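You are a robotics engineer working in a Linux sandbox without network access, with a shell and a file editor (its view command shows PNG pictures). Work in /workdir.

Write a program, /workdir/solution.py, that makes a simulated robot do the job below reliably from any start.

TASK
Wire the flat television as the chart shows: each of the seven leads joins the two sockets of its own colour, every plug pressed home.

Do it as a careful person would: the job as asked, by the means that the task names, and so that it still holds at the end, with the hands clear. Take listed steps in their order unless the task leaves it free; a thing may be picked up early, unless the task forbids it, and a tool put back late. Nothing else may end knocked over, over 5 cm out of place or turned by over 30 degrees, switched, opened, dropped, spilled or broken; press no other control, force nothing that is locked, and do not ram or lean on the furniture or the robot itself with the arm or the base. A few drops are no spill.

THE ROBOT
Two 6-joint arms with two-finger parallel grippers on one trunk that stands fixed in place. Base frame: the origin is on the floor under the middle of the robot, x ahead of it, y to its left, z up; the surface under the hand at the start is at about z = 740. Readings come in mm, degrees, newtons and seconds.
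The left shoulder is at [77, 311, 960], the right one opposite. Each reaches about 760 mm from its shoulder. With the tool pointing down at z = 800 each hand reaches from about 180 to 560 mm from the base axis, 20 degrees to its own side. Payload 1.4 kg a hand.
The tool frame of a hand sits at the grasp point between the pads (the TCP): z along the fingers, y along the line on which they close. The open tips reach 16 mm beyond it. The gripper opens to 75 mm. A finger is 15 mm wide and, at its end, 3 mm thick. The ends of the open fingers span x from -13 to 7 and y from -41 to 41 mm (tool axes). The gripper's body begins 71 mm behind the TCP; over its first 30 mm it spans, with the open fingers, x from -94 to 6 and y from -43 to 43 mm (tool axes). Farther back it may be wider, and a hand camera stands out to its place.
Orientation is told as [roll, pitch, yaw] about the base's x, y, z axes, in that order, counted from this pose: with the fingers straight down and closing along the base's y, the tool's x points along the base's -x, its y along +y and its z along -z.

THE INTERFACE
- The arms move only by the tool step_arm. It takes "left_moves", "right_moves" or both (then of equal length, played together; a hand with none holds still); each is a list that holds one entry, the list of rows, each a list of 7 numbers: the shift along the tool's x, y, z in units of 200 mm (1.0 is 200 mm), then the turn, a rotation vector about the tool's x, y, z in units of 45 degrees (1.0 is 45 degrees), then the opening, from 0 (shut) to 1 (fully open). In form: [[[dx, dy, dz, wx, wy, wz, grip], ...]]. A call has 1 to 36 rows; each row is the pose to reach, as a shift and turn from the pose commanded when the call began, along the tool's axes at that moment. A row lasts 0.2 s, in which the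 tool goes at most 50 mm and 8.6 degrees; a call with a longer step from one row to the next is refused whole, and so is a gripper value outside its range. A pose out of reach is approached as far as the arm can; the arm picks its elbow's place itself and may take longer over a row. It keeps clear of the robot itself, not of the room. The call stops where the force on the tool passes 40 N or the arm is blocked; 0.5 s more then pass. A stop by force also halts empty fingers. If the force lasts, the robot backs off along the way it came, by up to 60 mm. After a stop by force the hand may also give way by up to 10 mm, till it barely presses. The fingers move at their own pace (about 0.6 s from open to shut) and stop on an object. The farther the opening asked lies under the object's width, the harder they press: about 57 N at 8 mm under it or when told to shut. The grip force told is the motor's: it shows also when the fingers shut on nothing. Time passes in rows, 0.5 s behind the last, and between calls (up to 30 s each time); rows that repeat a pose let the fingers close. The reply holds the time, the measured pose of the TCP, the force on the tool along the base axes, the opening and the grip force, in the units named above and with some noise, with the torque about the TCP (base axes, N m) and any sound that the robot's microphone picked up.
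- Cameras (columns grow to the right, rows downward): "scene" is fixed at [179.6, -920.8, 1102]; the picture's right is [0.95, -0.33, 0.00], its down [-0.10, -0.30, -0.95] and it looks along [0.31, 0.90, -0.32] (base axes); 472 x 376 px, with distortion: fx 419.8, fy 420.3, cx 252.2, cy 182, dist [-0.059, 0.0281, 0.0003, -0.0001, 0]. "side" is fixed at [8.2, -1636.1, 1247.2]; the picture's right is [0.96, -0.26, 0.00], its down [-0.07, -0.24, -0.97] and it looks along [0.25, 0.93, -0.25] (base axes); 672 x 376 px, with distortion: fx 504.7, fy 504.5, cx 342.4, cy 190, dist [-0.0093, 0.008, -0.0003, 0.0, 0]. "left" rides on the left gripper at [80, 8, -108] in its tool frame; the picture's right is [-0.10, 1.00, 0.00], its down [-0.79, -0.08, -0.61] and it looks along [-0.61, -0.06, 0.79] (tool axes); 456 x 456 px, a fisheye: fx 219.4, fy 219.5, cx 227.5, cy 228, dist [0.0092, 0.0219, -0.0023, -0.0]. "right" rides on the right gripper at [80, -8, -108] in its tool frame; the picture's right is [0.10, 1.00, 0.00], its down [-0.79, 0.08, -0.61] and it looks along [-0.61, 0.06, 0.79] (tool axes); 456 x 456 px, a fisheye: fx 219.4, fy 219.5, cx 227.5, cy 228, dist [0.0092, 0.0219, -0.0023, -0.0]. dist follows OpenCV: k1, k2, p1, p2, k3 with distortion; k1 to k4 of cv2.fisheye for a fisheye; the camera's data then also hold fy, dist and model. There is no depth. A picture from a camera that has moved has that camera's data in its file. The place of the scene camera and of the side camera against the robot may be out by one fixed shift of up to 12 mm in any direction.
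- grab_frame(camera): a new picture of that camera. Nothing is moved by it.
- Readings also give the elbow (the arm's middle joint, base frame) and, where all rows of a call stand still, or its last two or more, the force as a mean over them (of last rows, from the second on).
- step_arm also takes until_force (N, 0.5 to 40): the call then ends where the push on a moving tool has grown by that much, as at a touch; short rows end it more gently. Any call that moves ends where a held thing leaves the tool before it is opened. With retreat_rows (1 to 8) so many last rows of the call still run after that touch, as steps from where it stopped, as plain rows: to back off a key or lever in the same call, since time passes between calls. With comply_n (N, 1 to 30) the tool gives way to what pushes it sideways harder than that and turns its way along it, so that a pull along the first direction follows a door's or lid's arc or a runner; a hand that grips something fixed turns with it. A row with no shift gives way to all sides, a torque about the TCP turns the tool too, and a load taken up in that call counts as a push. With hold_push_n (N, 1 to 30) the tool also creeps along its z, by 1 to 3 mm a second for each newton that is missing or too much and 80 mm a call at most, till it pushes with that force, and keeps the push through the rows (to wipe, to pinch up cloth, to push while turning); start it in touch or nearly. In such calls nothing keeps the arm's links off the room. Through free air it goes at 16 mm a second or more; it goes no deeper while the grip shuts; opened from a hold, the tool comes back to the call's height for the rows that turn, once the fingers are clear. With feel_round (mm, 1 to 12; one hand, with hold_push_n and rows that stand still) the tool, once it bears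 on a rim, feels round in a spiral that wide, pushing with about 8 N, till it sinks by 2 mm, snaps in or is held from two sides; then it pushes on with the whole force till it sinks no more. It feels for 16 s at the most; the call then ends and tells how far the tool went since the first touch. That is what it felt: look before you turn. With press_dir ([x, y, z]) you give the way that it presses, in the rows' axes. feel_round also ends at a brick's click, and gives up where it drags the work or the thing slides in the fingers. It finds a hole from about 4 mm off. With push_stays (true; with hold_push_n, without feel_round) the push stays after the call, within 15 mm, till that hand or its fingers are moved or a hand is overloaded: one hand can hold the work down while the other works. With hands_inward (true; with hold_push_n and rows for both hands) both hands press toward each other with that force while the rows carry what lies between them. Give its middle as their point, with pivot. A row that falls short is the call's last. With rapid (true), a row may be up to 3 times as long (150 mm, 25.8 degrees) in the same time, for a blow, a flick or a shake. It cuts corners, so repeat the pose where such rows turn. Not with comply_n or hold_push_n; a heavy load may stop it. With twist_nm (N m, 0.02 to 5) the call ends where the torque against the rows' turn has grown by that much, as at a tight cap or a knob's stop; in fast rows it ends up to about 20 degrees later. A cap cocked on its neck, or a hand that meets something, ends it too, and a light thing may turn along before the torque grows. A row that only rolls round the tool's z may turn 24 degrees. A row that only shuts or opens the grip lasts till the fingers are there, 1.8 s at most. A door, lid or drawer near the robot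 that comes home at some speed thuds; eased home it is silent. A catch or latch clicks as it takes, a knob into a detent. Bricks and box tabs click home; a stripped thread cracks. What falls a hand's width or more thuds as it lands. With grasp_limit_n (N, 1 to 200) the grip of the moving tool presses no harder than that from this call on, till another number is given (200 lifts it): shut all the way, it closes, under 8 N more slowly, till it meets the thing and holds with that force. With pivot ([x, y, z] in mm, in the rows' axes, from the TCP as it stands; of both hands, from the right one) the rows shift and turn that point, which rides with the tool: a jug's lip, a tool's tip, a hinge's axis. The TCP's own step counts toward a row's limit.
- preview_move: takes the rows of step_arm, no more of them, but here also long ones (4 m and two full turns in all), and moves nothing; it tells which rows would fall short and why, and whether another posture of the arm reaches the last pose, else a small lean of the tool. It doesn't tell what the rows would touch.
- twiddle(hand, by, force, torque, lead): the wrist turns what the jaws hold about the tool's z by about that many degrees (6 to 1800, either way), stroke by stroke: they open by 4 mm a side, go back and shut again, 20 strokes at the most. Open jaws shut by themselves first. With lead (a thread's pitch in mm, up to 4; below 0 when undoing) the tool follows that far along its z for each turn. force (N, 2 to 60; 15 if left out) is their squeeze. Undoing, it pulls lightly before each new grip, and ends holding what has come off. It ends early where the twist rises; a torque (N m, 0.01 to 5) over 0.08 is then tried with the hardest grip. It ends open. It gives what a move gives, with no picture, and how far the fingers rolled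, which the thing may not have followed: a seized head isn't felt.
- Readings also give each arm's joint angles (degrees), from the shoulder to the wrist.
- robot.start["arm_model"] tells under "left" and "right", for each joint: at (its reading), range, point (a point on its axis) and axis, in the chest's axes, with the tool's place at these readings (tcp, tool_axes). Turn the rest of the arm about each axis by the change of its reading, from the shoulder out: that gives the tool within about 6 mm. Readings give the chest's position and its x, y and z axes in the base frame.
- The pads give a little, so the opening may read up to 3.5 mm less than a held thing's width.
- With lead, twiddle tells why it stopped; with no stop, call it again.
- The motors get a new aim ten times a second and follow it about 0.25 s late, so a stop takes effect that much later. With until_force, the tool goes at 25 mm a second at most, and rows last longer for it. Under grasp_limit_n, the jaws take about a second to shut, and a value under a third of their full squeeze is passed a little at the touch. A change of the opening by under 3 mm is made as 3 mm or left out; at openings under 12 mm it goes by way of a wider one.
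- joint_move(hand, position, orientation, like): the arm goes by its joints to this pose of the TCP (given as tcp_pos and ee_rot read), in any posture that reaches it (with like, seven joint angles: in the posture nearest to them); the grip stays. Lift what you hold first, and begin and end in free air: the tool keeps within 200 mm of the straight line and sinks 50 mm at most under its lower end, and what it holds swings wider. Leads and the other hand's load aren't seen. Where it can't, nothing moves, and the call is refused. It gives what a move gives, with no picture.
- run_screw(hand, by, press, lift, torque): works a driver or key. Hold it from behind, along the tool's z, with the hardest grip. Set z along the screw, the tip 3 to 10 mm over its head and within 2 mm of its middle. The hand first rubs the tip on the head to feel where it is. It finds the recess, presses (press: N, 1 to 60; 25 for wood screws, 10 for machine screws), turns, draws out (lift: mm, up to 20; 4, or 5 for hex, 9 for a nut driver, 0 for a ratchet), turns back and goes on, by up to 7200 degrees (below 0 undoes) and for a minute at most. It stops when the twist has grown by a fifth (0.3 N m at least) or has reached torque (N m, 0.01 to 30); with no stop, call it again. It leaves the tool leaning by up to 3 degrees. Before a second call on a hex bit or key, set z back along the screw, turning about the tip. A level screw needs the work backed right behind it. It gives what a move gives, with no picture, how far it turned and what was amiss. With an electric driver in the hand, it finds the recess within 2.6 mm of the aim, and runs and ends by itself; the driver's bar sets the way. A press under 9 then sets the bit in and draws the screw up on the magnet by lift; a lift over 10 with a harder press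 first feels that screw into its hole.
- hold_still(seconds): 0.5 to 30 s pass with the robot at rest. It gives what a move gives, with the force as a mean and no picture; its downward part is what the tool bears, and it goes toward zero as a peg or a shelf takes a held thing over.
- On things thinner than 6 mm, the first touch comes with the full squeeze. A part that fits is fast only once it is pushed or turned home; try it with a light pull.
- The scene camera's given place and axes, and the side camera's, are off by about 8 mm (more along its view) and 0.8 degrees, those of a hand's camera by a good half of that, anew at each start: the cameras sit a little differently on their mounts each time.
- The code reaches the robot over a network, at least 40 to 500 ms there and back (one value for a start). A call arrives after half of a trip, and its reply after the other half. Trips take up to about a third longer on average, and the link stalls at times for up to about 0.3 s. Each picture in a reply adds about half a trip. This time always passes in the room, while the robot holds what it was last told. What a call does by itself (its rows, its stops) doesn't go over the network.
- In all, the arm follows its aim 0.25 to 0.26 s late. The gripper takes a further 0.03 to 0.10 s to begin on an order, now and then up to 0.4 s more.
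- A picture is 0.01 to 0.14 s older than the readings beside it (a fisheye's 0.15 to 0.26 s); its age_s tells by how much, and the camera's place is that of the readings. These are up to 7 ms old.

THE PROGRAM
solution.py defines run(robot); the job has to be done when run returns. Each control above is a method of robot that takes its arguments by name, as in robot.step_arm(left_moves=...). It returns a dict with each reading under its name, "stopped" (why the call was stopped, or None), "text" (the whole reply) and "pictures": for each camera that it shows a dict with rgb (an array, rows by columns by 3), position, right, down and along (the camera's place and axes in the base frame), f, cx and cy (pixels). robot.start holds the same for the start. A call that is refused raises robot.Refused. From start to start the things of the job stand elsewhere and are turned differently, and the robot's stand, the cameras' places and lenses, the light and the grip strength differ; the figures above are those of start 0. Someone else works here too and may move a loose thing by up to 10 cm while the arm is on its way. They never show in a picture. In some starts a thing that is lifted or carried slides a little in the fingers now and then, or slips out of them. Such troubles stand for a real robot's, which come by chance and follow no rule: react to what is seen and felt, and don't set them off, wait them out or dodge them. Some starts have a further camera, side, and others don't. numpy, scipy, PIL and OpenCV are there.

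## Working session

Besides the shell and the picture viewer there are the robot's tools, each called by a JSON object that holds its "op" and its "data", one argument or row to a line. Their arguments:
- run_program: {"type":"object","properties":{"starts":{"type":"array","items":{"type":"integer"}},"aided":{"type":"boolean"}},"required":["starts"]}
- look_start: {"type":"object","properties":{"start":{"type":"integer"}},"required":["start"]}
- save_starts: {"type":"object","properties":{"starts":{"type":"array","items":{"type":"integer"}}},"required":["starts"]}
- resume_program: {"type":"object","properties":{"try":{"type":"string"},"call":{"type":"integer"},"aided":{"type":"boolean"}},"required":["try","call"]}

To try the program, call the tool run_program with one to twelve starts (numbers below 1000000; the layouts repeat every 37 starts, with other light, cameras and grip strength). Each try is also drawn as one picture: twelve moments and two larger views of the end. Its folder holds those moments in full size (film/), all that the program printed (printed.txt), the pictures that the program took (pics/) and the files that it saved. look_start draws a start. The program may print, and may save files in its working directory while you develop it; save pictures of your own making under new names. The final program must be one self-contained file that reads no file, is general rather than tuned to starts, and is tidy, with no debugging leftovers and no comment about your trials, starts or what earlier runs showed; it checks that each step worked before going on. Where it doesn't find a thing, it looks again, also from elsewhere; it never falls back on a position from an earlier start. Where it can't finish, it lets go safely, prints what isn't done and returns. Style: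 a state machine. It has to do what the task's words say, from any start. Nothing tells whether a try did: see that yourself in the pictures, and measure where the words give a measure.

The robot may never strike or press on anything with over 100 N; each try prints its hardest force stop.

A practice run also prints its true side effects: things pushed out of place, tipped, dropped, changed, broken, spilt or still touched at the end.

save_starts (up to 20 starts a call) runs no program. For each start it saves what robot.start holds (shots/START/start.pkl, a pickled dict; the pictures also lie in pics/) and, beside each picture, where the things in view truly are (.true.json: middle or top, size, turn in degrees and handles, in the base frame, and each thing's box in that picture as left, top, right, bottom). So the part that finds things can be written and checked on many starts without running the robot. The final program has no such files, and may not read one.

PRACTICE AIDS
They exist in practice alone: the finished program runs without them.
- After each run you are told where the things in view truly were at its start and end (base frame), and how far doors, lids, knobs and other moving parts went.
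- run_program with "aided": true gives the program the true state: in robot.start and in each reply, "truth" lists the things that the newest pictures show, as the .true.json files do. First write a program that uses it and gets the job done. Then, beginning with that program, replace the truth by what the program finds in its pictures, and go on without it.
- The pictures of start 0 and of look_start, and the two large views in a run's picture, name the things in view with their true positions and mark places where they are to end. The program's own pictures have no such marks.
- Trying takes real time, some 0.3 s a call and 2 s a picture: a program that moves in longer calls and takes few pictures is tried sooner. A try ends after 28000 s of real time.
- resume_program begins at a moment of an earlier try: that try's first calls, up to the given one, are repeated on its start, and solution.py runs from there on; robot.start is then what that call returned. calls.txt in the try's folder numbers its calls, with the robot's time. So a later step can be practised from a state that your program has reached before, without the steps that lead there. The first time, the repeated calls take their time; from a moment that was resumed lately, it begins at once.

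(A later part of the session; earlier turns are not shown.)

```bash
cd /workdir; python sm.py 046 2>&1 | cut -c1-220 | head -80; for s in 35 72; do echo == $s; grep -E " (FETCH|TAKE_|SEAT|RELEASE|SETBACK|LAY_DOWN|UNPLUG)|disturbed \{|opt 6" runs/046_start$s/log.txt | cut -c1-170 | head -75; done
```

```text
35: [None] SV#0 [brown] F#32 TH#47 TO#64 TH#84 S#99!BLOCK S#102!the hand is held back TO#119 TH#139!gives TH#159!gives TH#179!gives TH#199!gives LAY#219 [red] F#223 [white] F#225 [brown] F#227 TH#242 TO#261 TH#281!bad TH
60: [None] SV#0 [blue] F#32 TO#47 TO#64 TH#77 S#92+P S#111+P [green] F#127 [yellow] F#129 CRASH
72: [None] SV#0 [brown] F#32 TH#47 TO#66 TH#89 S#125!the hand is held back S#147+P TO#160!OOR TO#167!gives TO#193 S#213+P [red] F#229 [white] F#231 TO#246 TH#263 S#278+P TO#294 S#311+P [red] F#327 TO#342 TO#359 TH#377 S#
97: [None] SV#0 [blue] F#32 TO#47 TO#64 TH#77 S#96+P S#114+P [green] F#130 [yellow] F#132 CRASH
{'END': 1, 'F': 36, 'F!OOR': 1, 'F!gives': 4, 'I': 1, 'LAY': 2, 'S': 34, 'S!BLOCK': 1, 'S!the hand is held back': 2, 'SV': 4, 'TH': 35, 'TH!OOR': 1, 'TH!bad': 1, 'TH!gives': 8, 'TH!pinch': 1, 'TO': 33, 'TO!OOR': 1, 'TO!g
== 35
  78.4 #32 FETCH brown None  ('left', ('brown', 1), 90, False) {}
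 110.0 #47 TAKE_HANGING brown left 64 ('left', ('brown', 1), 90, False) {'right': (88, 3, 'n')}
 110.0 #47    opt 6 0.36 [ 392.1 -113.  1050.7   82.5   50.7  128.6] 0.3
 146.7 #64 TAKE_OVER brown right -90 ('left', ('brown', 1), 90, False) {'right': (88, 3, 'n'), 'left': (63, 4, 'n')}
 146.7 #64    opt 6 0.77 [ 334.5  -53.3 1104.8  -55.5   34.2   91.6] 0.3
 146.7 #64    opt 6 0.62 [ 397.1   32.6 1096.8  -35.    28.5  118.6] 0.3
 146.7 #64    opt 6 0.87 [ 359.8   81.  1122.   -42.7   33.9   68.1] 0.3
 157.9 #67    opt 6 0.53 [ 246.4   34.4 1028.5 -112.2   43.7  -81.5] 0.1
 157.9 #67    opt 6 0.84 [ 290.2   20.  1023.7 -111.5   65.   -65.2] 0.1
 157.9 #67    opt 6 0.52 [ 278.9  133.5 1029.5  -45.    44.4  104.9] 0.1
 181.2 #84 TAKE_HANGING brown left 52 ('left', ('brown', 1), 90, False) {'right': (-90, 11, 'w')}
 181.2 #84    opt 6 0.43 [ 378.7  -22.2 1090.9   47.    34.2  113.1] 0.3
 181.2 #84    opt 6 0.55 [ 383.5    0.8 1102.1   74.1   62.4 -233.6] 0.3
 181.2 #84    opt 6 0.36 [ 360.6   -1.1 1072.7   73.1   49.4  129.1] 0.3
 211.1 #99 SEAT brown left  ('left', ('brown', 1), 90, False) {'right': (-90, 11, 'w'), 'left': (52, 2, 'n')}
 211.1 #99    opt 6 0.53 [425.6 231.8 842.6  96.5  78.5  62.8] 0.3
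 220.9 #102 SETBACK a move was stopped (stopped in row 26 (right hand): the arm was blocked; the commanded pose is now the measured one)
 220.9 #102 SEAT brown left  ('left', ('brown', 1), 90, False) {'right': (-90, 11, 'w'), 'left': (52, 2, 'n')}
 220.9 #102    opt 6 0.67 [429.7 236.5 868.9  98.4  89.8  62.2] 0.3
 236.3 #111    opt 6 3.04 [405.4 255.7 868.   87.   70.3  68.9] 0.3
 250.0 #118 SETBACK the hand is held back
 252.5 #119 TAKE_OVER brown right -90 ('left', ('brown', 1), 90, False) {'right': (-90, 11, 'w'), 'left': (52, 2, 'n')}
 252.5 #119    opt 6 0.32 [ 349.4   33.4 1105.5  -47.    34.3  107.7] 0.3
 252.5 #119    opt 6 0.32 [ 343.   -37.4 1101.3  -48.3   36.9 -108.3] 0.3
 262.4 #122    opt 6 0.95 [ 187.6  -85.6 1061.3 -126.5   52.7  -93.8] 0.1
 262.4 #122    opt 6 0.95 [ 269.7    1.7 1002.5  -12.8   32.5  -44.4] 0.1
 262.4 #122    opt 6 0.42 [ 330.2   47.2 1050.3  -36.9   36.6  120.4] 0.1
 262.4 #122    opt 6 0.41 [ 325.7   46.  1049.3  -37.1   30.9  121.5] 0.1
 288.7 #139 TAKE_HANGING brown left 52 ('left', ('brown', 1), 90, False) {'right': (-90, 13, 'w')}
 288.7 #139    opt 6 0.35 [ 364.1  -30.8 1058.6   75.4   48.4  129.6] 0.3
 288.7 #139    opt 6 0.52 [ 357.4  -53.5 1057.9   71.8   79.2 -237.1] 0.3
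 288.7 #139    opt 6 0.66 [ 388.5  -89.8 1061.2    6.    25.6   83.9] 0.3
 328.8 #158 SETBACK the fingers do not get round the plug
 331.1 #159 TAKE_HANGING brown left 52 ('left', ('brown', 1), 90, False) {'right': (-90, 13, 'w')}
 331.1 #159    opt 6 0.44 [ 401.5  -87.6 1077.1   61.9   33.4  102.1] 0.3
 331.1 #159    opt 6 0.37 [ 409.5  -43.9 1067.5   65.8   42.6  134.8] 0.3
 331.1 #159    opt 6 0.48 [ 408.1  -53.7 1051.6   40.    39.2  112.2] 0.3
 367.1 #178 SETBACK the fingers do not get round the plug
 369.3 #179 TAKE_HANGING brown left 52 ('left', ('brown', 1), 90, False) {'right': (-90, 13, 'w')}
 369.3 #179    opt 6 0.39 [ 410.1 -121.6 1048.    76.6   42.3  127.1] 0.3
 369.3 #179    opt 6 0.85 [ 384.6   -8.5 1104.9   58.7   84.8   13. ] 0.3
 369.3 #179    opt 6 0.54 [ 356.9  -34.1 1082.2   74.4   75.1  112.6] 0.3
 405.5 #198 SETBACK the fingers do not get round the plug
 407.6 #199 TAKE_HANGING brown left 52 ('left', ('brown', 0), 90, False) {'right': (-90, 13, 'w')}
 407.6 #199    opt 6 0.37 [ 443.6  -13.  1045.9   89.7   44.7  131.4] 0.3
 407.6 #199    opt 6 0.39 [ 341.1  -75.9 1054.1   69.7   36.3 -221.7] 0.3
 407.6 #199    opt 6 0.39 [ 381.1  -42.5 1051.7   55.3   38.3  126.9] 0.3
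 444.4 #218 SETBACK the fingers do not get round the plug
 446.7 #219 LAY_DOWN brown left  ('left', ('brown', 0), 90, False) {'right': (-90, 13, 'w')}
 460.6 #223   disturbed {'white', 'red'} red
 460.6 #223 FETCH red left  ('right', ('red', 0), 90, False) {}
 464.5 #225   disturbed {'white'} white
 464.5 #225 FETCH white left  ('right', ('white', 1), 90, False) {}
 468.4 #227 FETCH brown left  ('left', ('brown', 1), 90, False) {}
 500.8 #242 TAKE_HANGING brown left 64 ('left', ('brown', 1), 90, False) {'right': (96, 4, 'w')}
 540.8 #261 TAKE_OVER brown right -90 ('left', ('brown', 1), 90, False) {'right': (96, 4, 'w'), 'left': (60, 2, 'n')}
 540.8 #261    opt 6 0.95 [ 242.4   12.5 1105.2  -57.    58.1 -111.3] 0.3
 540.8 #261    opt 6 0.6 [ 382.    24.6 1073.7  -99.4   55.   207.2] 0.3
 540.8 #261    opt 6 0.65 [ 282.    10.4 1144.8  -75.1   41.1 -115.6] 0.3
 553.1 #264    opt 6 0.42 [ 309.    64.6 1064.2  -56.3   36.6  100.8] 0.1
 553.1 #264    opt 6 0.47 [ 306.2 -127.6 1020.6  -45.8   46.5  125.4] 0.1
 553.1 #264    opt 6 0.45 [ 300.5  -56.7 1049.9  -53.3   23.  -244.2] 0.1
 553.1 #264    opt 6 0.86 [ 379.8  -41.6 1053.7  -16.8   51.7  -41.6] 0.1
 553.1 #264    opt 6 0.32 [ 318.9   31.9 1079.2  -32.5   29.3  125.1] 0.1
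 579.2 #281 TAKE_HANGING brown left 52 ('left', ('brown', 1), 90, False) {'right': (-90, 13, 'w')}
 579.2 #281    opt 6 0.42 [ 409.   -30.3 1063.    73.9   35.3  111.7] 0.3
 579.2 #281    opt 6 0.82 [ 355.6  -25.1 1106.3   35.1   74.5   43.2] 0.3
 579.2 #281    opt 6 0.43 [ 386.7  -55.5 1078.8   45.3   26.   104.2] 0.3
 621.6 #300 SETBACK the plug sits badly in the fingers
 621.6 #300 TAKE_HANGING brown left 52 ('left', ('brown', 0), 90, False) {'right': (-90, 13, 'w'), 'left': (64, 2, 'n')}
 621.6 #300    opt 6 0.56 [ 401.4 -143.5 1124.3   57.6   51.3  111.5] 0.3
 621.6 #300    opt 6 0.68 [ 319.5 -148.7 1033.5   59.6   60.1 -220.4] 0.3
 621.6 #300    opt 6 0.56 [ 443.8   33.2 1077.6   50.    35.1   99.7] 0.3
 663.2 #320 SETBACK the fingers do not get round the plug
 665.5 #321 TAKE_HANGING brown left 52 ('left', ('brown', 1), 90, False) {'right': (-90, 13, 'w')}
== 72
  71.8 #32 FETCH brown None  ('left', ('brown', 1), 90, False) {}
  99.0 #47 TAKE_HANGING brown left 64 ('left', ('brown', 1), 90, False) {'right': (88, 5, 'n')}
  99.0 #47    opt 6 0.34 [ 295.   -42.4 1112.    58.3   35.2   25.5] 0.3
 130.2 #66 TAKE_OVER brown right -90 ('left', ('brown', 1), 90, False) {'right': (88, 5, 'n'), 'left': (71, 4, 'n')}
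 130.2 #66    opt 6 0.4 [ 444.2   66.5 1077.1  -83.2   61.  -164.7] 0.3
 130.2 #66    opt 6 0.39 [ 357.2   60.1 1101.   -67.    32.4   81.1] 0.3
 130.2 #66    opt 6 0.57 [ 487.7  -56.5 1046.6  -92.2   56.1   49.9] 0.3
 142.5 #69    opt 6 0.33 [ 260.5 -100.7 1022.5 -105.2   33.2  -60.4] 0.1
 142.5 #69    opt 6 0.33 [ 302.6  -24.2 1037.2 -107.9   43.   -58.6] 0.1
 142.5 #69    opt 6 0.52 [ 241.6  -76.5 1025.9 -119.3   41.5  -87.9] 0.1
 142.5 #69    opt 6 1.03 [ 325.1   49.6 1025.2   10.8   57.3  -31.3] 0.1
 166.4 #89 TAKE_HANGING brown left 52 ('left', ('brown', 1), 90, False) {'right': (-90, 12, 'w')}
 166.4 #89    opt 6 0.49 [ 436.9  -13.6 1086.1   76.3   58.5  125.3] 0.3
 166.4 #89    opt 6 0.72 [ 297.7   16.  1107.9   79.3   45.3   -0.6] 0.3
 166.4 #89    opt 6 0.58 [ 392.2 -198.7 1125.6   39.3   39.3  109.1] 0.3
 172.8 #92    opt 6 1.11 [ 455.3   13.6 1065.8   66.4   35.9  140.7] 0.6
 178.7 #95    opt 6 1.31 [ 466.8    4.  1084.5   45.9   32.4  118.6] 0.7
 183.4 #98    opt 6 1.03 [ 461.8  -58.5 1077.8   64.    30.8  147.2] 0.6
 196.3 #105    opt 6 0.74 [ 423.8 -205.2 1046.    64.7   32.7  174.6] 0.6
 205.8 #110    opt 6 1.3 [ 428.7 -232.  1027.7   54.1   21.6  164.9] 0.6
 229.2 #125 SEAT brown left  ('left', ('brown', 1), 90, False) {'right': (-90, 12, 'w'), 'left': (48, 2, 'n')}
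 229.2 #125    opt 6 0.45 [437.  248.9 866.8  97.3  84.8  55.9] 0.3
 246.4 #134    opt 6 1.68 [416.  267.5 849.4 102.5  82.5  61.2] 0.3
 266.9 #147 SETBACK the hand is held back
 266.9 #147 SEAT brown left  ('left', ('brown', 1), 90, False) {'right': (-90, 12, 'w'), 'left': (48, 2, 'n')}
 266.9 #147    opt 6 0.61 [440.6 253.2 875.4  97.9  90.1  58. ] 0.3
 289.7 #157 RELEASE brown left  ('left', ('brown', 1), 90, False) {'right': (-90, 12, 'w'), 'left': (48, 1, 'n')}
 294.9 #160 TAKE_OVER brown left 40 ('left', ('brown', 0), 90, True) {'right': (-90, 12, 'w')}
 294.9 #160    opt 6 4.18 [ 206.4  331.1  916.8  140.2   94.  -127.3] 0.1
 306.7 #166 SETBACK a move was stopped (out of reach)
 308.1 #167 TAKE_OVER brown left 40 ('left', ('brown', 0), 90, True) {'right': (-91, 11, 'w')}
 308.1 #167    opt 6 2.42 [ 291.7  258.9  919.6  120.5   58.6 -200.4] 0.1
 331.4 #190 SETBACK the fingers do not get round the plug
 334.7 #193 TAKE_OVER brown left 40 ('left', ('brown', 0), 90, True) {'right': (-91, 12, 'w')}
 334.7 #193    opt 6 7.41 [157.8 273.4 890.7 104.9  71.8 -97.6] 0.1
 334.7 #193    opt 6 14.33 [ 259.7  229.3  895.2   40.8   60.8 -137.9] 0.1
 358.1 #213 SEAT brown left  ('left', ('brown', 0), 90, True) {'left': (39, 6, 'n')}
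 390.0 #226 RELEASE brown left  ('left', ('brown', 0), 90, True) {'left': (39, 6, 'n')}
 395.0 #229   disturbed {'red'} red
 395.0 #229 FETCH red left  ('right', ('red', 1), 90, False) {}
 401.0 #231 FETCH white left  ('right', ('white', 0), 90, False) {}
 427.0 #246 TAKE_OVER white left -90 ('right', ('white', 0), 90, False) {'right': (88, 4, 'n')}
 427.0 #246    opt 6 0.74 [ 277.4    7.6 1046.4   79.2   33.7  -84.3] 0.2
 427.0 #246    opt 6 0.38 [ 264.4  -55.7 1054.2   98.2   60.6   70.7] 0.1
 452.7 #263 TAKE_HANGING white right 52 ('right', ('white', 0), 90, False) {'left': (-90, 11, 'w')}
 452.7 #263    opt 6 0.65 [ 313.2  105.8 1106.5  -13.2   33.8  -86.4] 0.4
 452.7 #263    opt 6 0.74 [ 379.8   76.8 1144.2  -57.    74.  -116.8] 0.4
 452.7 #263    opt 6 0.63 [ 344.8   60.9 1106.2  -52.7   40.6 -102.8] 0.4
 482.4 #278 SEAT white right  ('right', ('white', 0), 90, False) {'left': (-90, 11, 'w'), 'right': (51, 3, 'n')}
 512.9 #291 RELEASE white right  ('right', ('white', 0), 90, False) {'left': (-90, 11, 'w'), 'right': (51, 3, 'n')}
 519.3 #294 TAKE_OVER white right 52 ('right', ('white', 1), 90, False) {'left': (-90, 11, 'w')}
 519.3 #294    opt 6 0.32 [295.1 241.3 939.3 -90.7  38.4 179.5] 0.2
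 541.5 #311 SEAT white right  ('right', ('white', 1), 90, False) {'right': (55, 1, 'n')}
 570.7 #324 RELEASE white right  ('right', ('white', 1), 90, False) {'right': (55, 2, 'n')}
 575.7 #327 FETCH red right  ('right', ('red', 1), 90, False) {}
 602.6 #342 TAKE_OVER red left -90 ('right', ('red', 0), 90, False) {'right': (86, 5, 'n')}
 602.6 #342    opt 6 0.33 [ 274.8  -55.1 1061.3   86.9   33.1   54. ] 0.1
 602.6 #342    opt 6 0.67 [ 311.8   14.6 1067.8   29.2   69.1 -127.1] 0.2
 602.6 #342    opt 6 0.76 [ 297.1  -54.9 1032.8   65.2   20.6   26.4] 0.2
 627.4 #359 TAKE_OVER red right 52 ('right', ('red', 0), 90, False) {'left': (-90, 11, 'w')}
 627.4 #359    opt 6 0.44 [ 355.9   36.3 1077.9  -97.1   57.5  -97.9] 0.2
 627.4 #359    opt 6 0.58 [ 332.    34.6 1067.8  -83.2   37.   -80. ] 0.2
 627.4 #359    opt 6 0.56 [ 328.9   46.4 1061.6  -98.1   50.8  250.2] 0.2
 627.4 #359    opt 6 0.65 [ 304.5   54.7 1068.2  -82.8   35.   -79.6] 0.2
 627.4 #359    opt 6 1.0 [ 343.7   48.3 1048.4  -70.3   26.4  -56.3] 0.2
 627.4 #359    opt 6 2.16 [413.  168.1 995.1 -87.5  31.2 189.8] 0.2
 655.0 #377 TAKE_HANGING red left 52 ('right', ('red', 0), 90, False) {'right': (52, 5, 'n')}
 655.0 #377    opt 6 0.58 [ 360.8   13.5 1101.3   47.2   31.5  -66.9] 0.4
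 655.0 #377    opt 6 0.58 [ 367.4   10.8 1100.2   48.6   31.6  -65.8] 0.4
 655.0 #377    opt 6 1.28 [ 381.5 -125.5 1079.5   26.6   27.   107. ] 0.4
 681.0 #390 SEAT red left  ('right', ('red', 0), 90, False) {'right': (52, 5, 'n'), 'left': (60, 3, 'n')}
 711.4 #403 RELEASE red left  ('right', ('red', 0), 90, False) {'right': (52, 5, 'n'), 'left': (60, 3, 'n')}
 716.6 #406 SEAT red left  ('left', ('red', 1), -90, False) {'left': (60, 3, 'n')}
 741.3 #417 RELEASE red left  ('left', ('red', 1), -90, False) {'left': (60, 3, 'n')}
 746.5 #420 FETCH green left  ('right', ('green', 0), 90, False) {}
```

```bash
cd /workdir && ls runs | tail -8 && grep -E "disturbed \{|LAY_DOWN|SETBACK" runs/046_start35/log.txt | head -60; echo ----; grep -E "disturbed \{|LAY_DOWN|SETBACK" runs/046_start72/log.txt | head -40
```

```text
045_start60
045_start61
045_start62
045_start63
046_start35
046_start60
046_start72
046_start97
 220.9 #102 SETBACK a move was stopped (stopped in row 26 (right hand): the arm was blocked; the commanded pose is now the measured one)
 250.0 #118 SETBACK the hand is held back
 328.8 #158 SETBACK the fingers do not get round the plug
 367.1 #178 SETBACK the fingers do not get round the plug
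 405.5 #198 SETBACK the fingers do not get round the plug
 444.4 #218 SETBACK the fingers do not get round the plug
 446.7 #219 LAY_DOWN brown left  ('left', ('brown', 0), 90, False) {'right': (-90, 13, 'w')}
 460.6 #223   disturbed {'white', 'red'} red
 464.5 #225   disturbed {'white'} white
 621.6 #300 SETBACK the plug sits badly in the fingers
 663.2 #320 SETBACK the fingers do not get round the plug
 698.3 #338 SETBACK the fingers do not get round the plug
 740.4 #359 SETBACK the plug is not well between the fingers
 741.8 #360 LAY_DOWN brown left  ('left', ('brown', 0), 90, False) {'right': (-90, 13, 'w')}
 756.6 #364   disturbed {'white'} white
 830.7 #400 SETBACK the fingers do not get round the plug
1707.3 #804   disturbed {'yellow', 'orange'} orange
1713.1 #806   disturbed {'yellow'} yellow
1938.7 #909 SETBACK the fingers do not get round the plug
1969.6 #921 SETBACK a move was stopped (out of reach)
2023.8 #944 SETBACK the fingers do not get round the plug
2094.6 #975 SETBACK the fingers do not get round the plug
2171.5 #1010 SETBACK the fingers do not get round the plug
----
 266.9 #147 SETBACK the hand is held back
 306.7 #166 SETBACK a move was stopped (out of reach)
 331.4 #190 SETBACK the fingers do not get round the plug
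 395.0 #229   disturbed {'red'} red
 800.6 #446 SETBACK the fingers do not get round the plug
 978.6 #540   disturbed {'yellow', 'orange'} orange
 984.0 #542   disturbed {'yellow'} yellow
1133.3 #618   disturbed {'yellow'} yellow
1374.2 #737 SETBACK a move was stopped (out of reach)
```

```bash
cd /workdir && diff -r dev/src_045 src
```

```text
diff -r dev/src_045/c_plan.py src/c_plan.py
365,366c365,366
<             if first.hand == second.hand or not (first.steep or second.steep):
<                 helping = (0.15 + 0.5 * first.steep) * (first.hand == second.hand) + first.outward
---
>             if (first.hand == second.hand or not second.steep) and (other in room.seated or not first.steep):
>                 helping = 0.15 * (first.hand == second.hand) + first.outward
372c372
<     """The leads' order, so that the hands stay clear of what is wired."""
---
>     """The leads' order, so that the hands stay clear of what is wired; an outward hand's helper needs most room."""
379c379
<                      for other in SOCKETS if other != colour}
---
>                      + 0.5 * first.outward for other in SOCKETS if other != colour}
diff -r dev/src_045/e_cell.py src/e_cell.py
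263c263,266
<         """The pose in which the helper keeps its end of the lead slack while the other hand seats its plug."""
---
>         """The pose in which the helper keeps its end of the lead slack while the other hand seats its plug.
> 
>         A hand turns outward by way of pointing ahead, so the cable stays unwound if the helper keeps to its far side.
>         """
270c273
<         usual = np.r_[back + [0, 80 * SIDE[helper], 110], -75 * SIDE[helper], 60, 0]
---
>         usual = np.r_[back + [150 * berth.outward, 80 * SIDE[helper], 110], -75 * SIDE[helper], 60, 0]
diff -r dev/src_045/f_job.py src/f_job.py
28c28,29
<         self.order, self.lies, self.decoys, self.fallen, self.kinked = [], {}, [], set(), set()
---
>         self.order, self.lies, self.decoys = [], {}, []
>         self.fallen, self.kinked, self.disturbed = set(), set(), set()
97c98,102
<         """Choose the lead, the way to wire it and the next step, from what is seated and what is held."""
---
>         """Choose the lead, the way to wire it and the next step, from what is seated and what is held.
> 
>         A lead that is lifted may carry another one along and drop it on the television.  Such disturbed leads are
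>         looked for out of turn, and put back on the table before more cables are wired over them.
>         """
103a109,110
>             self.disturbed = {other for other in self.disturbed if other != colour and self.setbacks[other] < 5}
>             colour = min(self.disturbed, default=colour)
110c117
<         if cost > ways[0][0] + 5:
---
>         if cost > ways[0][0] + 5 or self.colour in self.disturbed:
177c184
<         """Pick the lead up by one of its plugs."""
---
>         """Pick the lead up by one of its plugs; one that was only disturbed is left alone if it lies on the table."""
186a194,196
>         if self.colour in self.disturbed and self.room.off_tv(courses[0]).min() > -15:
>             self.disturbed.remove(self.colour)
>             return self.decide
216a227,228
>         self.disturbed |= {other for other in self.waiting()
>                            if other != self.colour and norm(course - self.lies.get(other, 0)).min() < 100}
609a622
>         self.disturbed.discard(self.colour)
```

```bash
cd /workdir && cat dev/x6.py; cat build.sh; ls dev; cat src/z_run.py
```

```text
_po = plan_order
def plan_order(room):
    p = _po(room); log(p, J[0].arms.offset); return p
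_fe = Job.fetch
def fetch(s):
    log('  disturbed', s.disturbed, s.colour)
    if place(s.room.tv)[0] > 450 and len(s.room.seated) >= 2 and not s.disturbed: raise RuntimeError('enough')
    return _fe(s)
Job.fetch = fetch
def run(robot):
    CAP[0] = 1200
    devrun(robot, lambda j: j.run())
#!/bin/bash
cd /workdir; cat src/[a-w]_*.py > dev/lib.py
if [ -z "$1" ]; then cat dev/lib.py src/z_run.py > solution.py; else cat dev/lib.py dev/hook.py $1 > solution.py; fi
python -m py_compile solution.py; python -m pyflakes solution.py 2>/dev/null | head
python3 - <<'PY'
import re
s=open('solution.py').read(); open('solution.py','w').write(re.sub(r'\n{4,}','\n\n\n',s))
PY
C.pkl
R.pkl
R2.pkl
R3.pkl
S.pkl
b0.py
ba.py
ba2.py
ba3.py
base0.py
base1.py
base2.py
base3.py
bg.pkl
blk.py
cam0.py
col.pkl
cov.py
e1.py
e30.py
e31.py
e32.py
e33.py
e34.py
e35.py
e36.py
e37.py
e38.py
e39.py
e60.py
e61.py
e62.py
ed.py
endview.py
feas.py
feas2.py
feas3.py
final_041.py
g1.pkl
g1.py
g2.pkl
g2.py
g3.py
g4.pkl
g4.py
head.py
hook.py
k.py
kf.py
kf2.py
kin.py
kin0.py
lib.py
lib_old.py
lv.py
mounts.pkl
oor.py
pm.py
pp.py
pv.py
roll.py
so.py
sol_042.py
sol_043.py
solution_045.py
sq.py
src_021
src_023
src_024
src_024b
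src_025
src_028
src_032
src_034
src_035
src_036
src_040
src_042
src_043
src_044
src_044b
src_045
t.py
t10.py
t2.py
t3.py
t5.py
t6.py
t7.py
t8.py
t9.py
t_arch.py
t_arch2.py
t_col.py
t_edge.py
t_edge2.py
t_far.py
t_insp.py
t_lo2.py
t_loop.py
t_ly.py
t_ord.py
t_pass.py
t_pk.py
t_re.py
t_refit.py
t_th.py
t_tilt.py
t_white.py
t_wind.py
t_wrap.py
t_wrap2.py
t_wrap3.py
t_z.py
t_z2.py
tb.py
te.py
tk.py
tl.py
tp.py
tp2.py
tp3.py
tq.py
tq2.py
tq3.py
tq4.py
tr.py
ts.py
ts2.py
tt.py
tu.py
tv1.py
tv2.py
tv3.py
tv4.py
tvs.pkl
tw.py
u.py
w1.py
w2.py
w3.py
w4.py
x.npy
x1.py
x2.py
x3.py
x4.py
x5.py
x6.py
x7.py


def run(robot):
    Job(robot).run()
```

```bash
cd /workdir && sed -n 1,330p src/f_job.py
```

```text
# ---------------------------------------------------------------- the job

EMPTY_GAP, CABLE_GAP = 0.25, 4.0
TOUCH_HEIGHT = 1.6
# The views of the television from which an arm is calibrated: yaw, pitch, distance, and how far aside it looks.
SURVEY_VIEWS = ((0, 5, 360, 0), (-45, 20, 270, 0), (15, 0, 250, 70), (-90, 25, 230, -50), (-85, 45, 190, 0))
# The views in which each hand looks over the seated plugs: the point that it looks at, yaw and pitch.
INSPECTION_VIEWS = ((50, 90, 0, 10), (-50, 110, 0, 20), (-50, 110, -60, 10), (50, 70, -60, 25))
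# Small turns of a grip that may bring it within the joints' limits.
NUDGES = np.array([*product((0, -2, 2, -4, 4), repeat=3)])
MOST_SETBACKS, MISSES_PER_TURN = 24, 6

# Each go at a socket: how far behind and beside the slot's middle the tip lands, and how far the plug leans.
NARROW_LANDINGS = ((5, 2.6, LEAN), (5, 3, LEAN), (1.5, 2.6, LEAN + 3),
                   (8.5, 2.2, LEAN + 3), (5, 3.5, LEAN + 5), (-2, 2.6, LEAN))
WIDE_LANDINGS = ((5.5, 4, LEAN + 2), (5.5, 4, LEAN + 2), (2, 4, LEAN + 5),
                 (9, 4, LEAN - 2), (6, 4, LEAN + 9), (-1, 4, LEAN))
# Each push on a plug that has entered: the force, and the leans and spins through which the plug is rocked.
PUSHES = ((22, [(0, 0, 0)]), (24, [(0, 0, 5), (0, 0, -5), (0, 0, 0)]), (28, [(-4, 0, 0), (4, 3, 0), (0, -3, 0)]),
          (32, [(0, 0, 8), (0, 0, -8), (0, 0, 0)]), (37, [(0, 0, 0)]))


class Job(Cell):
    """The state machine: each state is a method that does one step, checks it, and returns the next state."""

    def __init__(self, robot):
        super().__init__(robot)
        self.order, self.lies, self.decoys = [], {}, []
        self.fallen, self.kinked, self.disturbed = set(), set(), set()
        self.hand = self.wanted = self.berth = self.seen_tv = self.failed = None
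        self.setbacks, self.misses, self.grudges, self.in_a_row = Counter(), Counter(), Counter(), 0
        self.depth = dict.fromkeys(HANDS, 0.0)

    def run(self):
        state = self.survey
        while state:
            try:
                state, done = state(), state
                if done not in (self.decide, self.recover):
                    self.in_a_row = 0
            except (Setback, self.arms.robot.Refused, ArithmeticError, LookupError, ValueError) as setback:
                print(f"{self.colour or 'start'}, {state.__name__}: {setback}")
                self.setbacks[self.colour] += 1
                self.failed, self.in_a_row = state, self.in_a_row + 1
                state = self.recover if self.setbacks[self.colour] < MOST_SETBACKS + 6 else self.give_up
        missing = [colour for colour in SOCKETS if not self.wired(colour)]
        print(f"Not wired: {', '.join(missing)}." if missing else "All seven leads are wired.")

    def wired(self, colour):
        return {(colour, 0), (colour, 1)} <= self.room.seated

    def plugs_out(self):
        """How many of the seated plugs were heard to come out again."""
        return max(len(self.room.seated) - self.arms.plugs_home, 0)

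    # ---- looking round and deciding

    def survey(self):
        """Calibrate cameras and arms on the television, find the leads, and settle their order."""
        arms, room = self.arms, self.room
        for hand in HANDS:
            arms.jump(hand, PARK[hand])
        for hand in HANDS:
            arms.grip(hand, FULL_OPEN)
            for x in (330, 420, 500):
                if arms.calibrate(hand):
                    break
                self.look_at(hand, (x, 480 * SIDE[hand], TABLE_Z), 330)
        sightings = []
        for hand in HANDS:
            side = SIDE[hand]
            for yaw, pitch, distance, aside in SURVEY_VIEWS:
                known = any(seen[0] == hand for seen in sightings)
                view = self.look_at(hand, put(room.tv, [(0, aside * side, 0)])[0], distance, yaw * side, pitch)
                tv, found = find_tv(view, room.tv, 15 if known else 80)
                if found > 0.6:
                    sightings.append((hand, arms.joints(hand) - arms.offset[hand], inv(view.tool) @ tv))
                    offsets, room.tv = fit_offsets(sightings, tv)
                    arms.correct(offsets)
        if min(sum(seen[0] == hand for seen in sightings) for hand in HANDS) < 3:
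            raise Setback("the television was not seen well enough")
        scores = dict.fromkeys(SOCKETS, 0.45)
        for x in (290, 500):
            middle = place(room.tv)[1]
            self.travel({hand: self.viewpoint(hand, (x, middle + 340 * SIDE[hand], TABLE_Z), 360) for hand in HANDS})
            for view in [arms.look(hand) for hand in HANDS]:
                for colour in (colour for colour in SOCKETS if scores[colour] < 0.9):
                    path, score = find_lead(view, colour, room.on_table)
                    if score > scores[colour]:
                        scores[colour], self.lies[colour] = score, path.mean(0)
        self.order = plan_order(room)
        return self.decide

    def nearer(self, point):
        return "left" if point[1] > place(self.room.tv)[1] else "right"

    def decide(self):
        """Choose the lead, the way to wire it and the next step, from what is seated and what is held.

        A lead that is lifted may carry another one along and drop it on the television.  Such disturbed leads are
        looked for out of turn, and put back on the table before more cables are wired over them.
        """
        if not self.holds:
            waiting = self.waiting()
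            if self.plugs_out() or not waiting:
                self.colour = None
                return self.inspect
            colour = min(waiting, key=lambda colour: self.misses[colour] // MISSES_PER_TURN)
            self.disturbed = {other for other in self.disturbed if other != colour and self.setbacks[other] < 5}
            colour = min(self.disturbed, default=colour)
            self.colour, self.in_a_row = colour, self.in_a_row * (colour == self.colour)
        ways = self.ways()
        if not self.holds:
            self.berth = ways[0][1]
            return self.unplug if self.anchors() else self.fetch
        cost, self.berth, take = self.best_way(self.holds, ways)
        if cost > ways[0][0] + 5 or self.colour in self.disturbed:
            return self.lay_down
        if not take:
            return self.seat
        self.hand, self.wanted, hanging = take
        return self.take_hanging if hanging else self.take_over

    def waiting(self):
        return [colour for colour in self.order if not self.wired(colour) and self.setbacks[colour] < MOST_SETBACKS]

    def ways(self):
        """The ways to wire the lead at hand, from the cheapest on; berths at which something went wrong cost more."""
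        return sorted(((cost + self.grudges[first.name] + self.grudges[second.name], first, second)
                       for cost, first, second in wirings(self.room, self.colour)), key=lambda way: way[0])[:40]

    def best_way(self, holds, ways):
        """From these holds on: the least cost, the berth that is next to serve, and the take that comes before that."""
        choices = []
        for cost, *berths in ways:
            berths = [berth for berth in berths if berth.key not in self.room.seated]
            goals = tuple((berth.hand, berth.hold) for berth in berths)
            effort, take = route(tuple(map(holds.get, HANDS)), goals, self.colour in self.kinked)
            choices.append((cost + effort, berths[0], take))
        return min(choices, key=lambda choice: choice[0])

    # ---- fetching a lead

    def locate(self):
        """Find the lead at hand; returns a view of it, its courses from each plug on, and the ground under it."""
        room, colour, fallen, best = self.room, self.colour, self.colour in self.fallen, (0.0,)
        beside = [flat_ground(np.array([x, place(room.tv)[1] + side * y, 0]))
                  for y in (300, 480) for x in (290, 500) for side in (1, -1)]
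        spots = [*beside, *put(room.tv, [(0, 90, 0), (0, -90, 0)])]
        if colour in self.lies:
            spots = sorted([self.lies[colour] - 30 * X, *spots], key=lambda spot: norm(spot - self.lies[colour]))
        if not fallen:
            spots.sort(key=lambda spot: room.off_tv(spot) < -20)
        alike = [place(room.socket(name, index))
                 for name, index in product(SOCKETS, (0, 1)) if HUES.get(name) == HUES.get(colour)]

        def on_tv(points):
            """The sockets are left out, since they look like plugs of their colour."""
            return (room.off_tv(points) < 5) & (norm(points[..., None, :] - alike).min(-1) > 17)

        for count, spot in enumerate(spots):
            hand, searches = self.nearer(spot), [(find_lead, room.on_table, flat_ground)]
            if room.off_tv(spot) < (60 if fallen else -20) and colour != "white":
                searches.append((find_lead, lambda points: on_tv(points) | room.on_table(points), room.ground))
            if fallen:
                searches += [(find_loose_plug, room.on_table, flat_ground), (find_loose_plug, on_tv, room.ground)]
            self.arms.opening[hand] = FULL_OPEN
            view = self.look_at(hand, room.ground(spot), 320)
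            for find, allowed, ground in searches:
                if find == find_lead or best[0] < 0.8:
                    path, score = find(view, colour, allowed, ground, self.decoys)
                    if score > best[0]:
                        best = score, view, [path, path[::-1]] if find == find_lead else [path], ground
            if best[0] > max(0.74 - 0.04 * count, 0.5):
                break
        if best[0] < 0.35:
            self.decoys.clear()
            self.fallen.add(colour)
            raise Setback("the lead was not found")
        self.lies[colour] = best[2][0].mean(0)
        return best[1:]

    def fetch(self):
        """Pick the lead up by one of its plugs; one that was only disturbed is left alone if it lies on the table."""
        arms, ways = self.arms, self.ways()

        @cache
        def effort(hand, hold):
            return self.best_way({hand: hold}, ways)[0] - ways[0][0] + 0.1 * self.in_a_row * RANDOM.normal()

        if self.in_a_row % 8 == 0:
            self.decoys.clear()
        view, courses, ground = self.locate()
        if self.colour in self.disturbed and self.room.off_tv(courses[0]).min() > -15:
            self.disturbed.remove(self.colour)
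            return self.decide
        picks = [(*self.plan_pick(hand, view, lying_plug(path), False, effort), hand, path)
                 for path in courses for hand in HANDS]
        cost, tool, _, hand, course = min(picks, key=lambda pick: pick[0])
        if cost > 8:
            self.decoys += [path[0] for path in courses]
            raise Setback("the lead lies out of reach")
        arms.opening[hand] = PICK_GAP
        self.travel({hand: shift(0, 0, 40) @ tool @ shift(0, 0, -35), OTHER[hand]: PARK[OTHER[hand]]})
        arms.glide(hand, tool @ shift(0, 0, -45))
        view = arms.look(hand)
        find = find_loose_plug if self.colour in self.fallen else partial(find_lead, whole=False)
        path, score = find(view, self.colour, lambda points: norm(points - course[0]) < 28, ground)
        plug, fit = (None, 0) if path is None else find_lying_plug(view, self.colour, path)
        if score < 0.4 or self.in_a_row:
            self.decoys.append(course[0])
        if score < 0.4 and fit < 0.5:
            raise Setback("the lead is no longer there")
        plug = plug if fit > 0.4 else lying_plug(path)
        height = lying_plug(path)[2, 3] + 9 * ramp(abs(plug[2, 2]), 0.2, 1)
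        plug = at_height(view, plug, height)

        def see(plug, _):
            view = arms.look(hand)
            seen = self.spot(view, plug, (5, 5, 4, 2, 2, 4))
            return None if seen is None else at_height(view, seen, height)

        _, tool, self.wanted = self.plan_pick(hand, view, plug, abs(plug[2, 0]) > 1.13 * abs(plug[2, 1]), effort)
        self.take(hand, plug, tool, see)
        arms.glide(hand, shift(0, 0, 30) @ arms.tool(hand), step=12)
        self.decoys.clear()
        self.disturbed |= {other for other in self.waiting()
                           if other != self.colour and norm(course - self.lies.get(other, 0)).min() < 100}
        over = place(tool) + (course[-1] - course[0]) * [0.55, 0.55, 0] + 285 * Z

        def rate(x):
            lifted = shift(over + x[:, :3]) @ attitude(heading(-tool[:3, 0]), x[:, 3])
            return self.room.strain(Posture.at(hand, lifted, 13)) + np.square(x / [200, 200, 60, 150]).sum(-1), lifted

        self.travel({hand: best_of(rate, [np.zeros(4)], np.array([50, 50, 15, 20.0]), 100)[1]}, load=False)
        self.check_grasp(hand)
        return self.decide

    # ---- taking a plug

    def spot(self, view, plug, *spreads, plane=None):
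        """The plug's pose in a picture, or None; it is sought more widely till it fits well.

        One picture hardly shows how its axis tilts toward the camera; that is settled by the plane in which a picture
        from another side showed the axis.
        """
        best, score = None, 0.4
        for spread in spreads:
            if score < 0.62:
                best, score = max((best, score), find_plug(view, self.colour, plug, spread), key=lambda fit: fit[1])
        if best is None:
            return None
        axis, line = best[:3, 2], np.cross(axis_plane(view, best), 0 * Z if plane is None else plane)
        if norm(line) > 0.4:
            tilt = turn(np.cross(axis, unit(line) * np.sign(line @ axis)), np.degrees(1))
            return frame((tilt @ best)[:3, :3], place(best))
        return best

    def take(self, hand, plug, goal, see, hanging=False):
        """Steer the open fingers to the wanted grip, and shut them; see(plug, back) looks for the plug on the way."""
        arms, wanted, target, unseen = self.arms, self.wanted, place(plug), 0
        for back in (26, 12, 0, 0, 0, 0):
            better = self.plan_grip(hand, wanted, plug)[1] if hanging and back else goal
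            if norm(untwist(inv(goal) @ better)[3:]) < 30:
                goal = better
            if back or norm(place(plug) - target) < 9:
                target = place(plug)
            elif hanging:
                # The gripper's body has met the cable; laid flatter, it stands back from it.
                goal = goal @ turn(Y, -3)
            goals = frame((turn(NUDGES) @ goal)[:, :3, :3], target) @ shift(-place(wanted.plug))
            goal = goals[np.argmin(lack(inverse(hand, goals)[1], 4) + np.square(NUDGES / 15).sum(-1))]
            if inverse(hand, goal)[1] < 2:
                raise Setback("the plug is out of reach")
            arms.close_in(hand, goal @ shift(0, 0, -back), arms.run_up(hand, goal, goal @ shift(0, 0, -16)))
            seen = see(plug, back)
            plug, unseen = (plug, unseen + 1) if seen is None else (seen, unseen)
            miss = norm(place(inv(arms.tool(hand)) @ plug - wanted.plug) / [2, 3, 2.5])
            if not back and miss < 1.2:
                break
        if miss > 3.5 or unseen > 2 and hanging:
            raise Setback("the fingers do not get round the plug")
        hold = Hold(inv(arms.tool(hand)) @ plug)
        arms.grip(hand, 0)
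        if not (self.holds or wanted.fills(arms.gap(hand))):
            wanted = Hold.usual(not wanted.wide, round(wanted.tilt))
        if not wanted.fills(arms.gap(hand)):
            self.let_go(hand, TAKE_GAP if hanging else PICK_GAP)
            raise Setback("the plug is not well between the fingers")
        self.holds[hand] = hold.squared(wanted.wide)

    def measure_grasp(self, hand, view, doubt):
        """Find how the plug sits in the fingers; returns whether it was made out.

        Its distance from the camera and its tilt show poorly, so they only change as far as they are in doubt.  A new
        pose has to fit better than the old one, since shadows and cables can mislead the fit.
        """
        hold = self.holds[hand]
        prior = view.tool @ hold.squared(hold.wide).plug

        def fit(play, along):
            tilt = play ** 2 / 3
            spread = (play, 0.5, along, 0.7, tilt, 0.7) if hold.wide else (0.5, play, along, tilt, 0.7, 0.7)
            plug, _ = find_plug(view, self.colour, prior, spread)
            return plug, edge_share(view, self.colour, plug)

        plug, found = fit(doubt, 2)
        moved, unmoved = norm(place(plug - prior)), edge_share(view, self.colour, prior)
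        if unmoved > found + 0.1 - 0.05 * min(moved, 3):
            plug, found = prior, unmoved
        if found < 0.45 or moved > 2:
            for slid, better in (fit(3.0, along) for along in (2, 4)):
                better -= 0.06 + np.square(place(slid - prior) @ unit(place(prior) - view.eye) / 25)
                if better > found:
                    plug, found = slid, better
        seen, gap = Hold(inv(view.tool) @ plug, hold.unfit), self.arms.gap(hand)
        if found < 0.25 or hold.fills(gap) and not seen.fills(gap):
            return False
        self.holds[hand] = seen
        return True

    def check_grasp(self, hand):
        """See whether a plug that was carried is still in the fingers, and how it sits now."""
        if self.arms.gap(hand) < CABLE_GAP:
            raise Setback("the plug has slipped out of the fingers")
        self.measure_grasp(hand, self.arms.look(hand), 0.7)

    def let_go(self, hand, opening):
        """Open a hand and draw it back."""
        self.holds.pop(hand, None)
```

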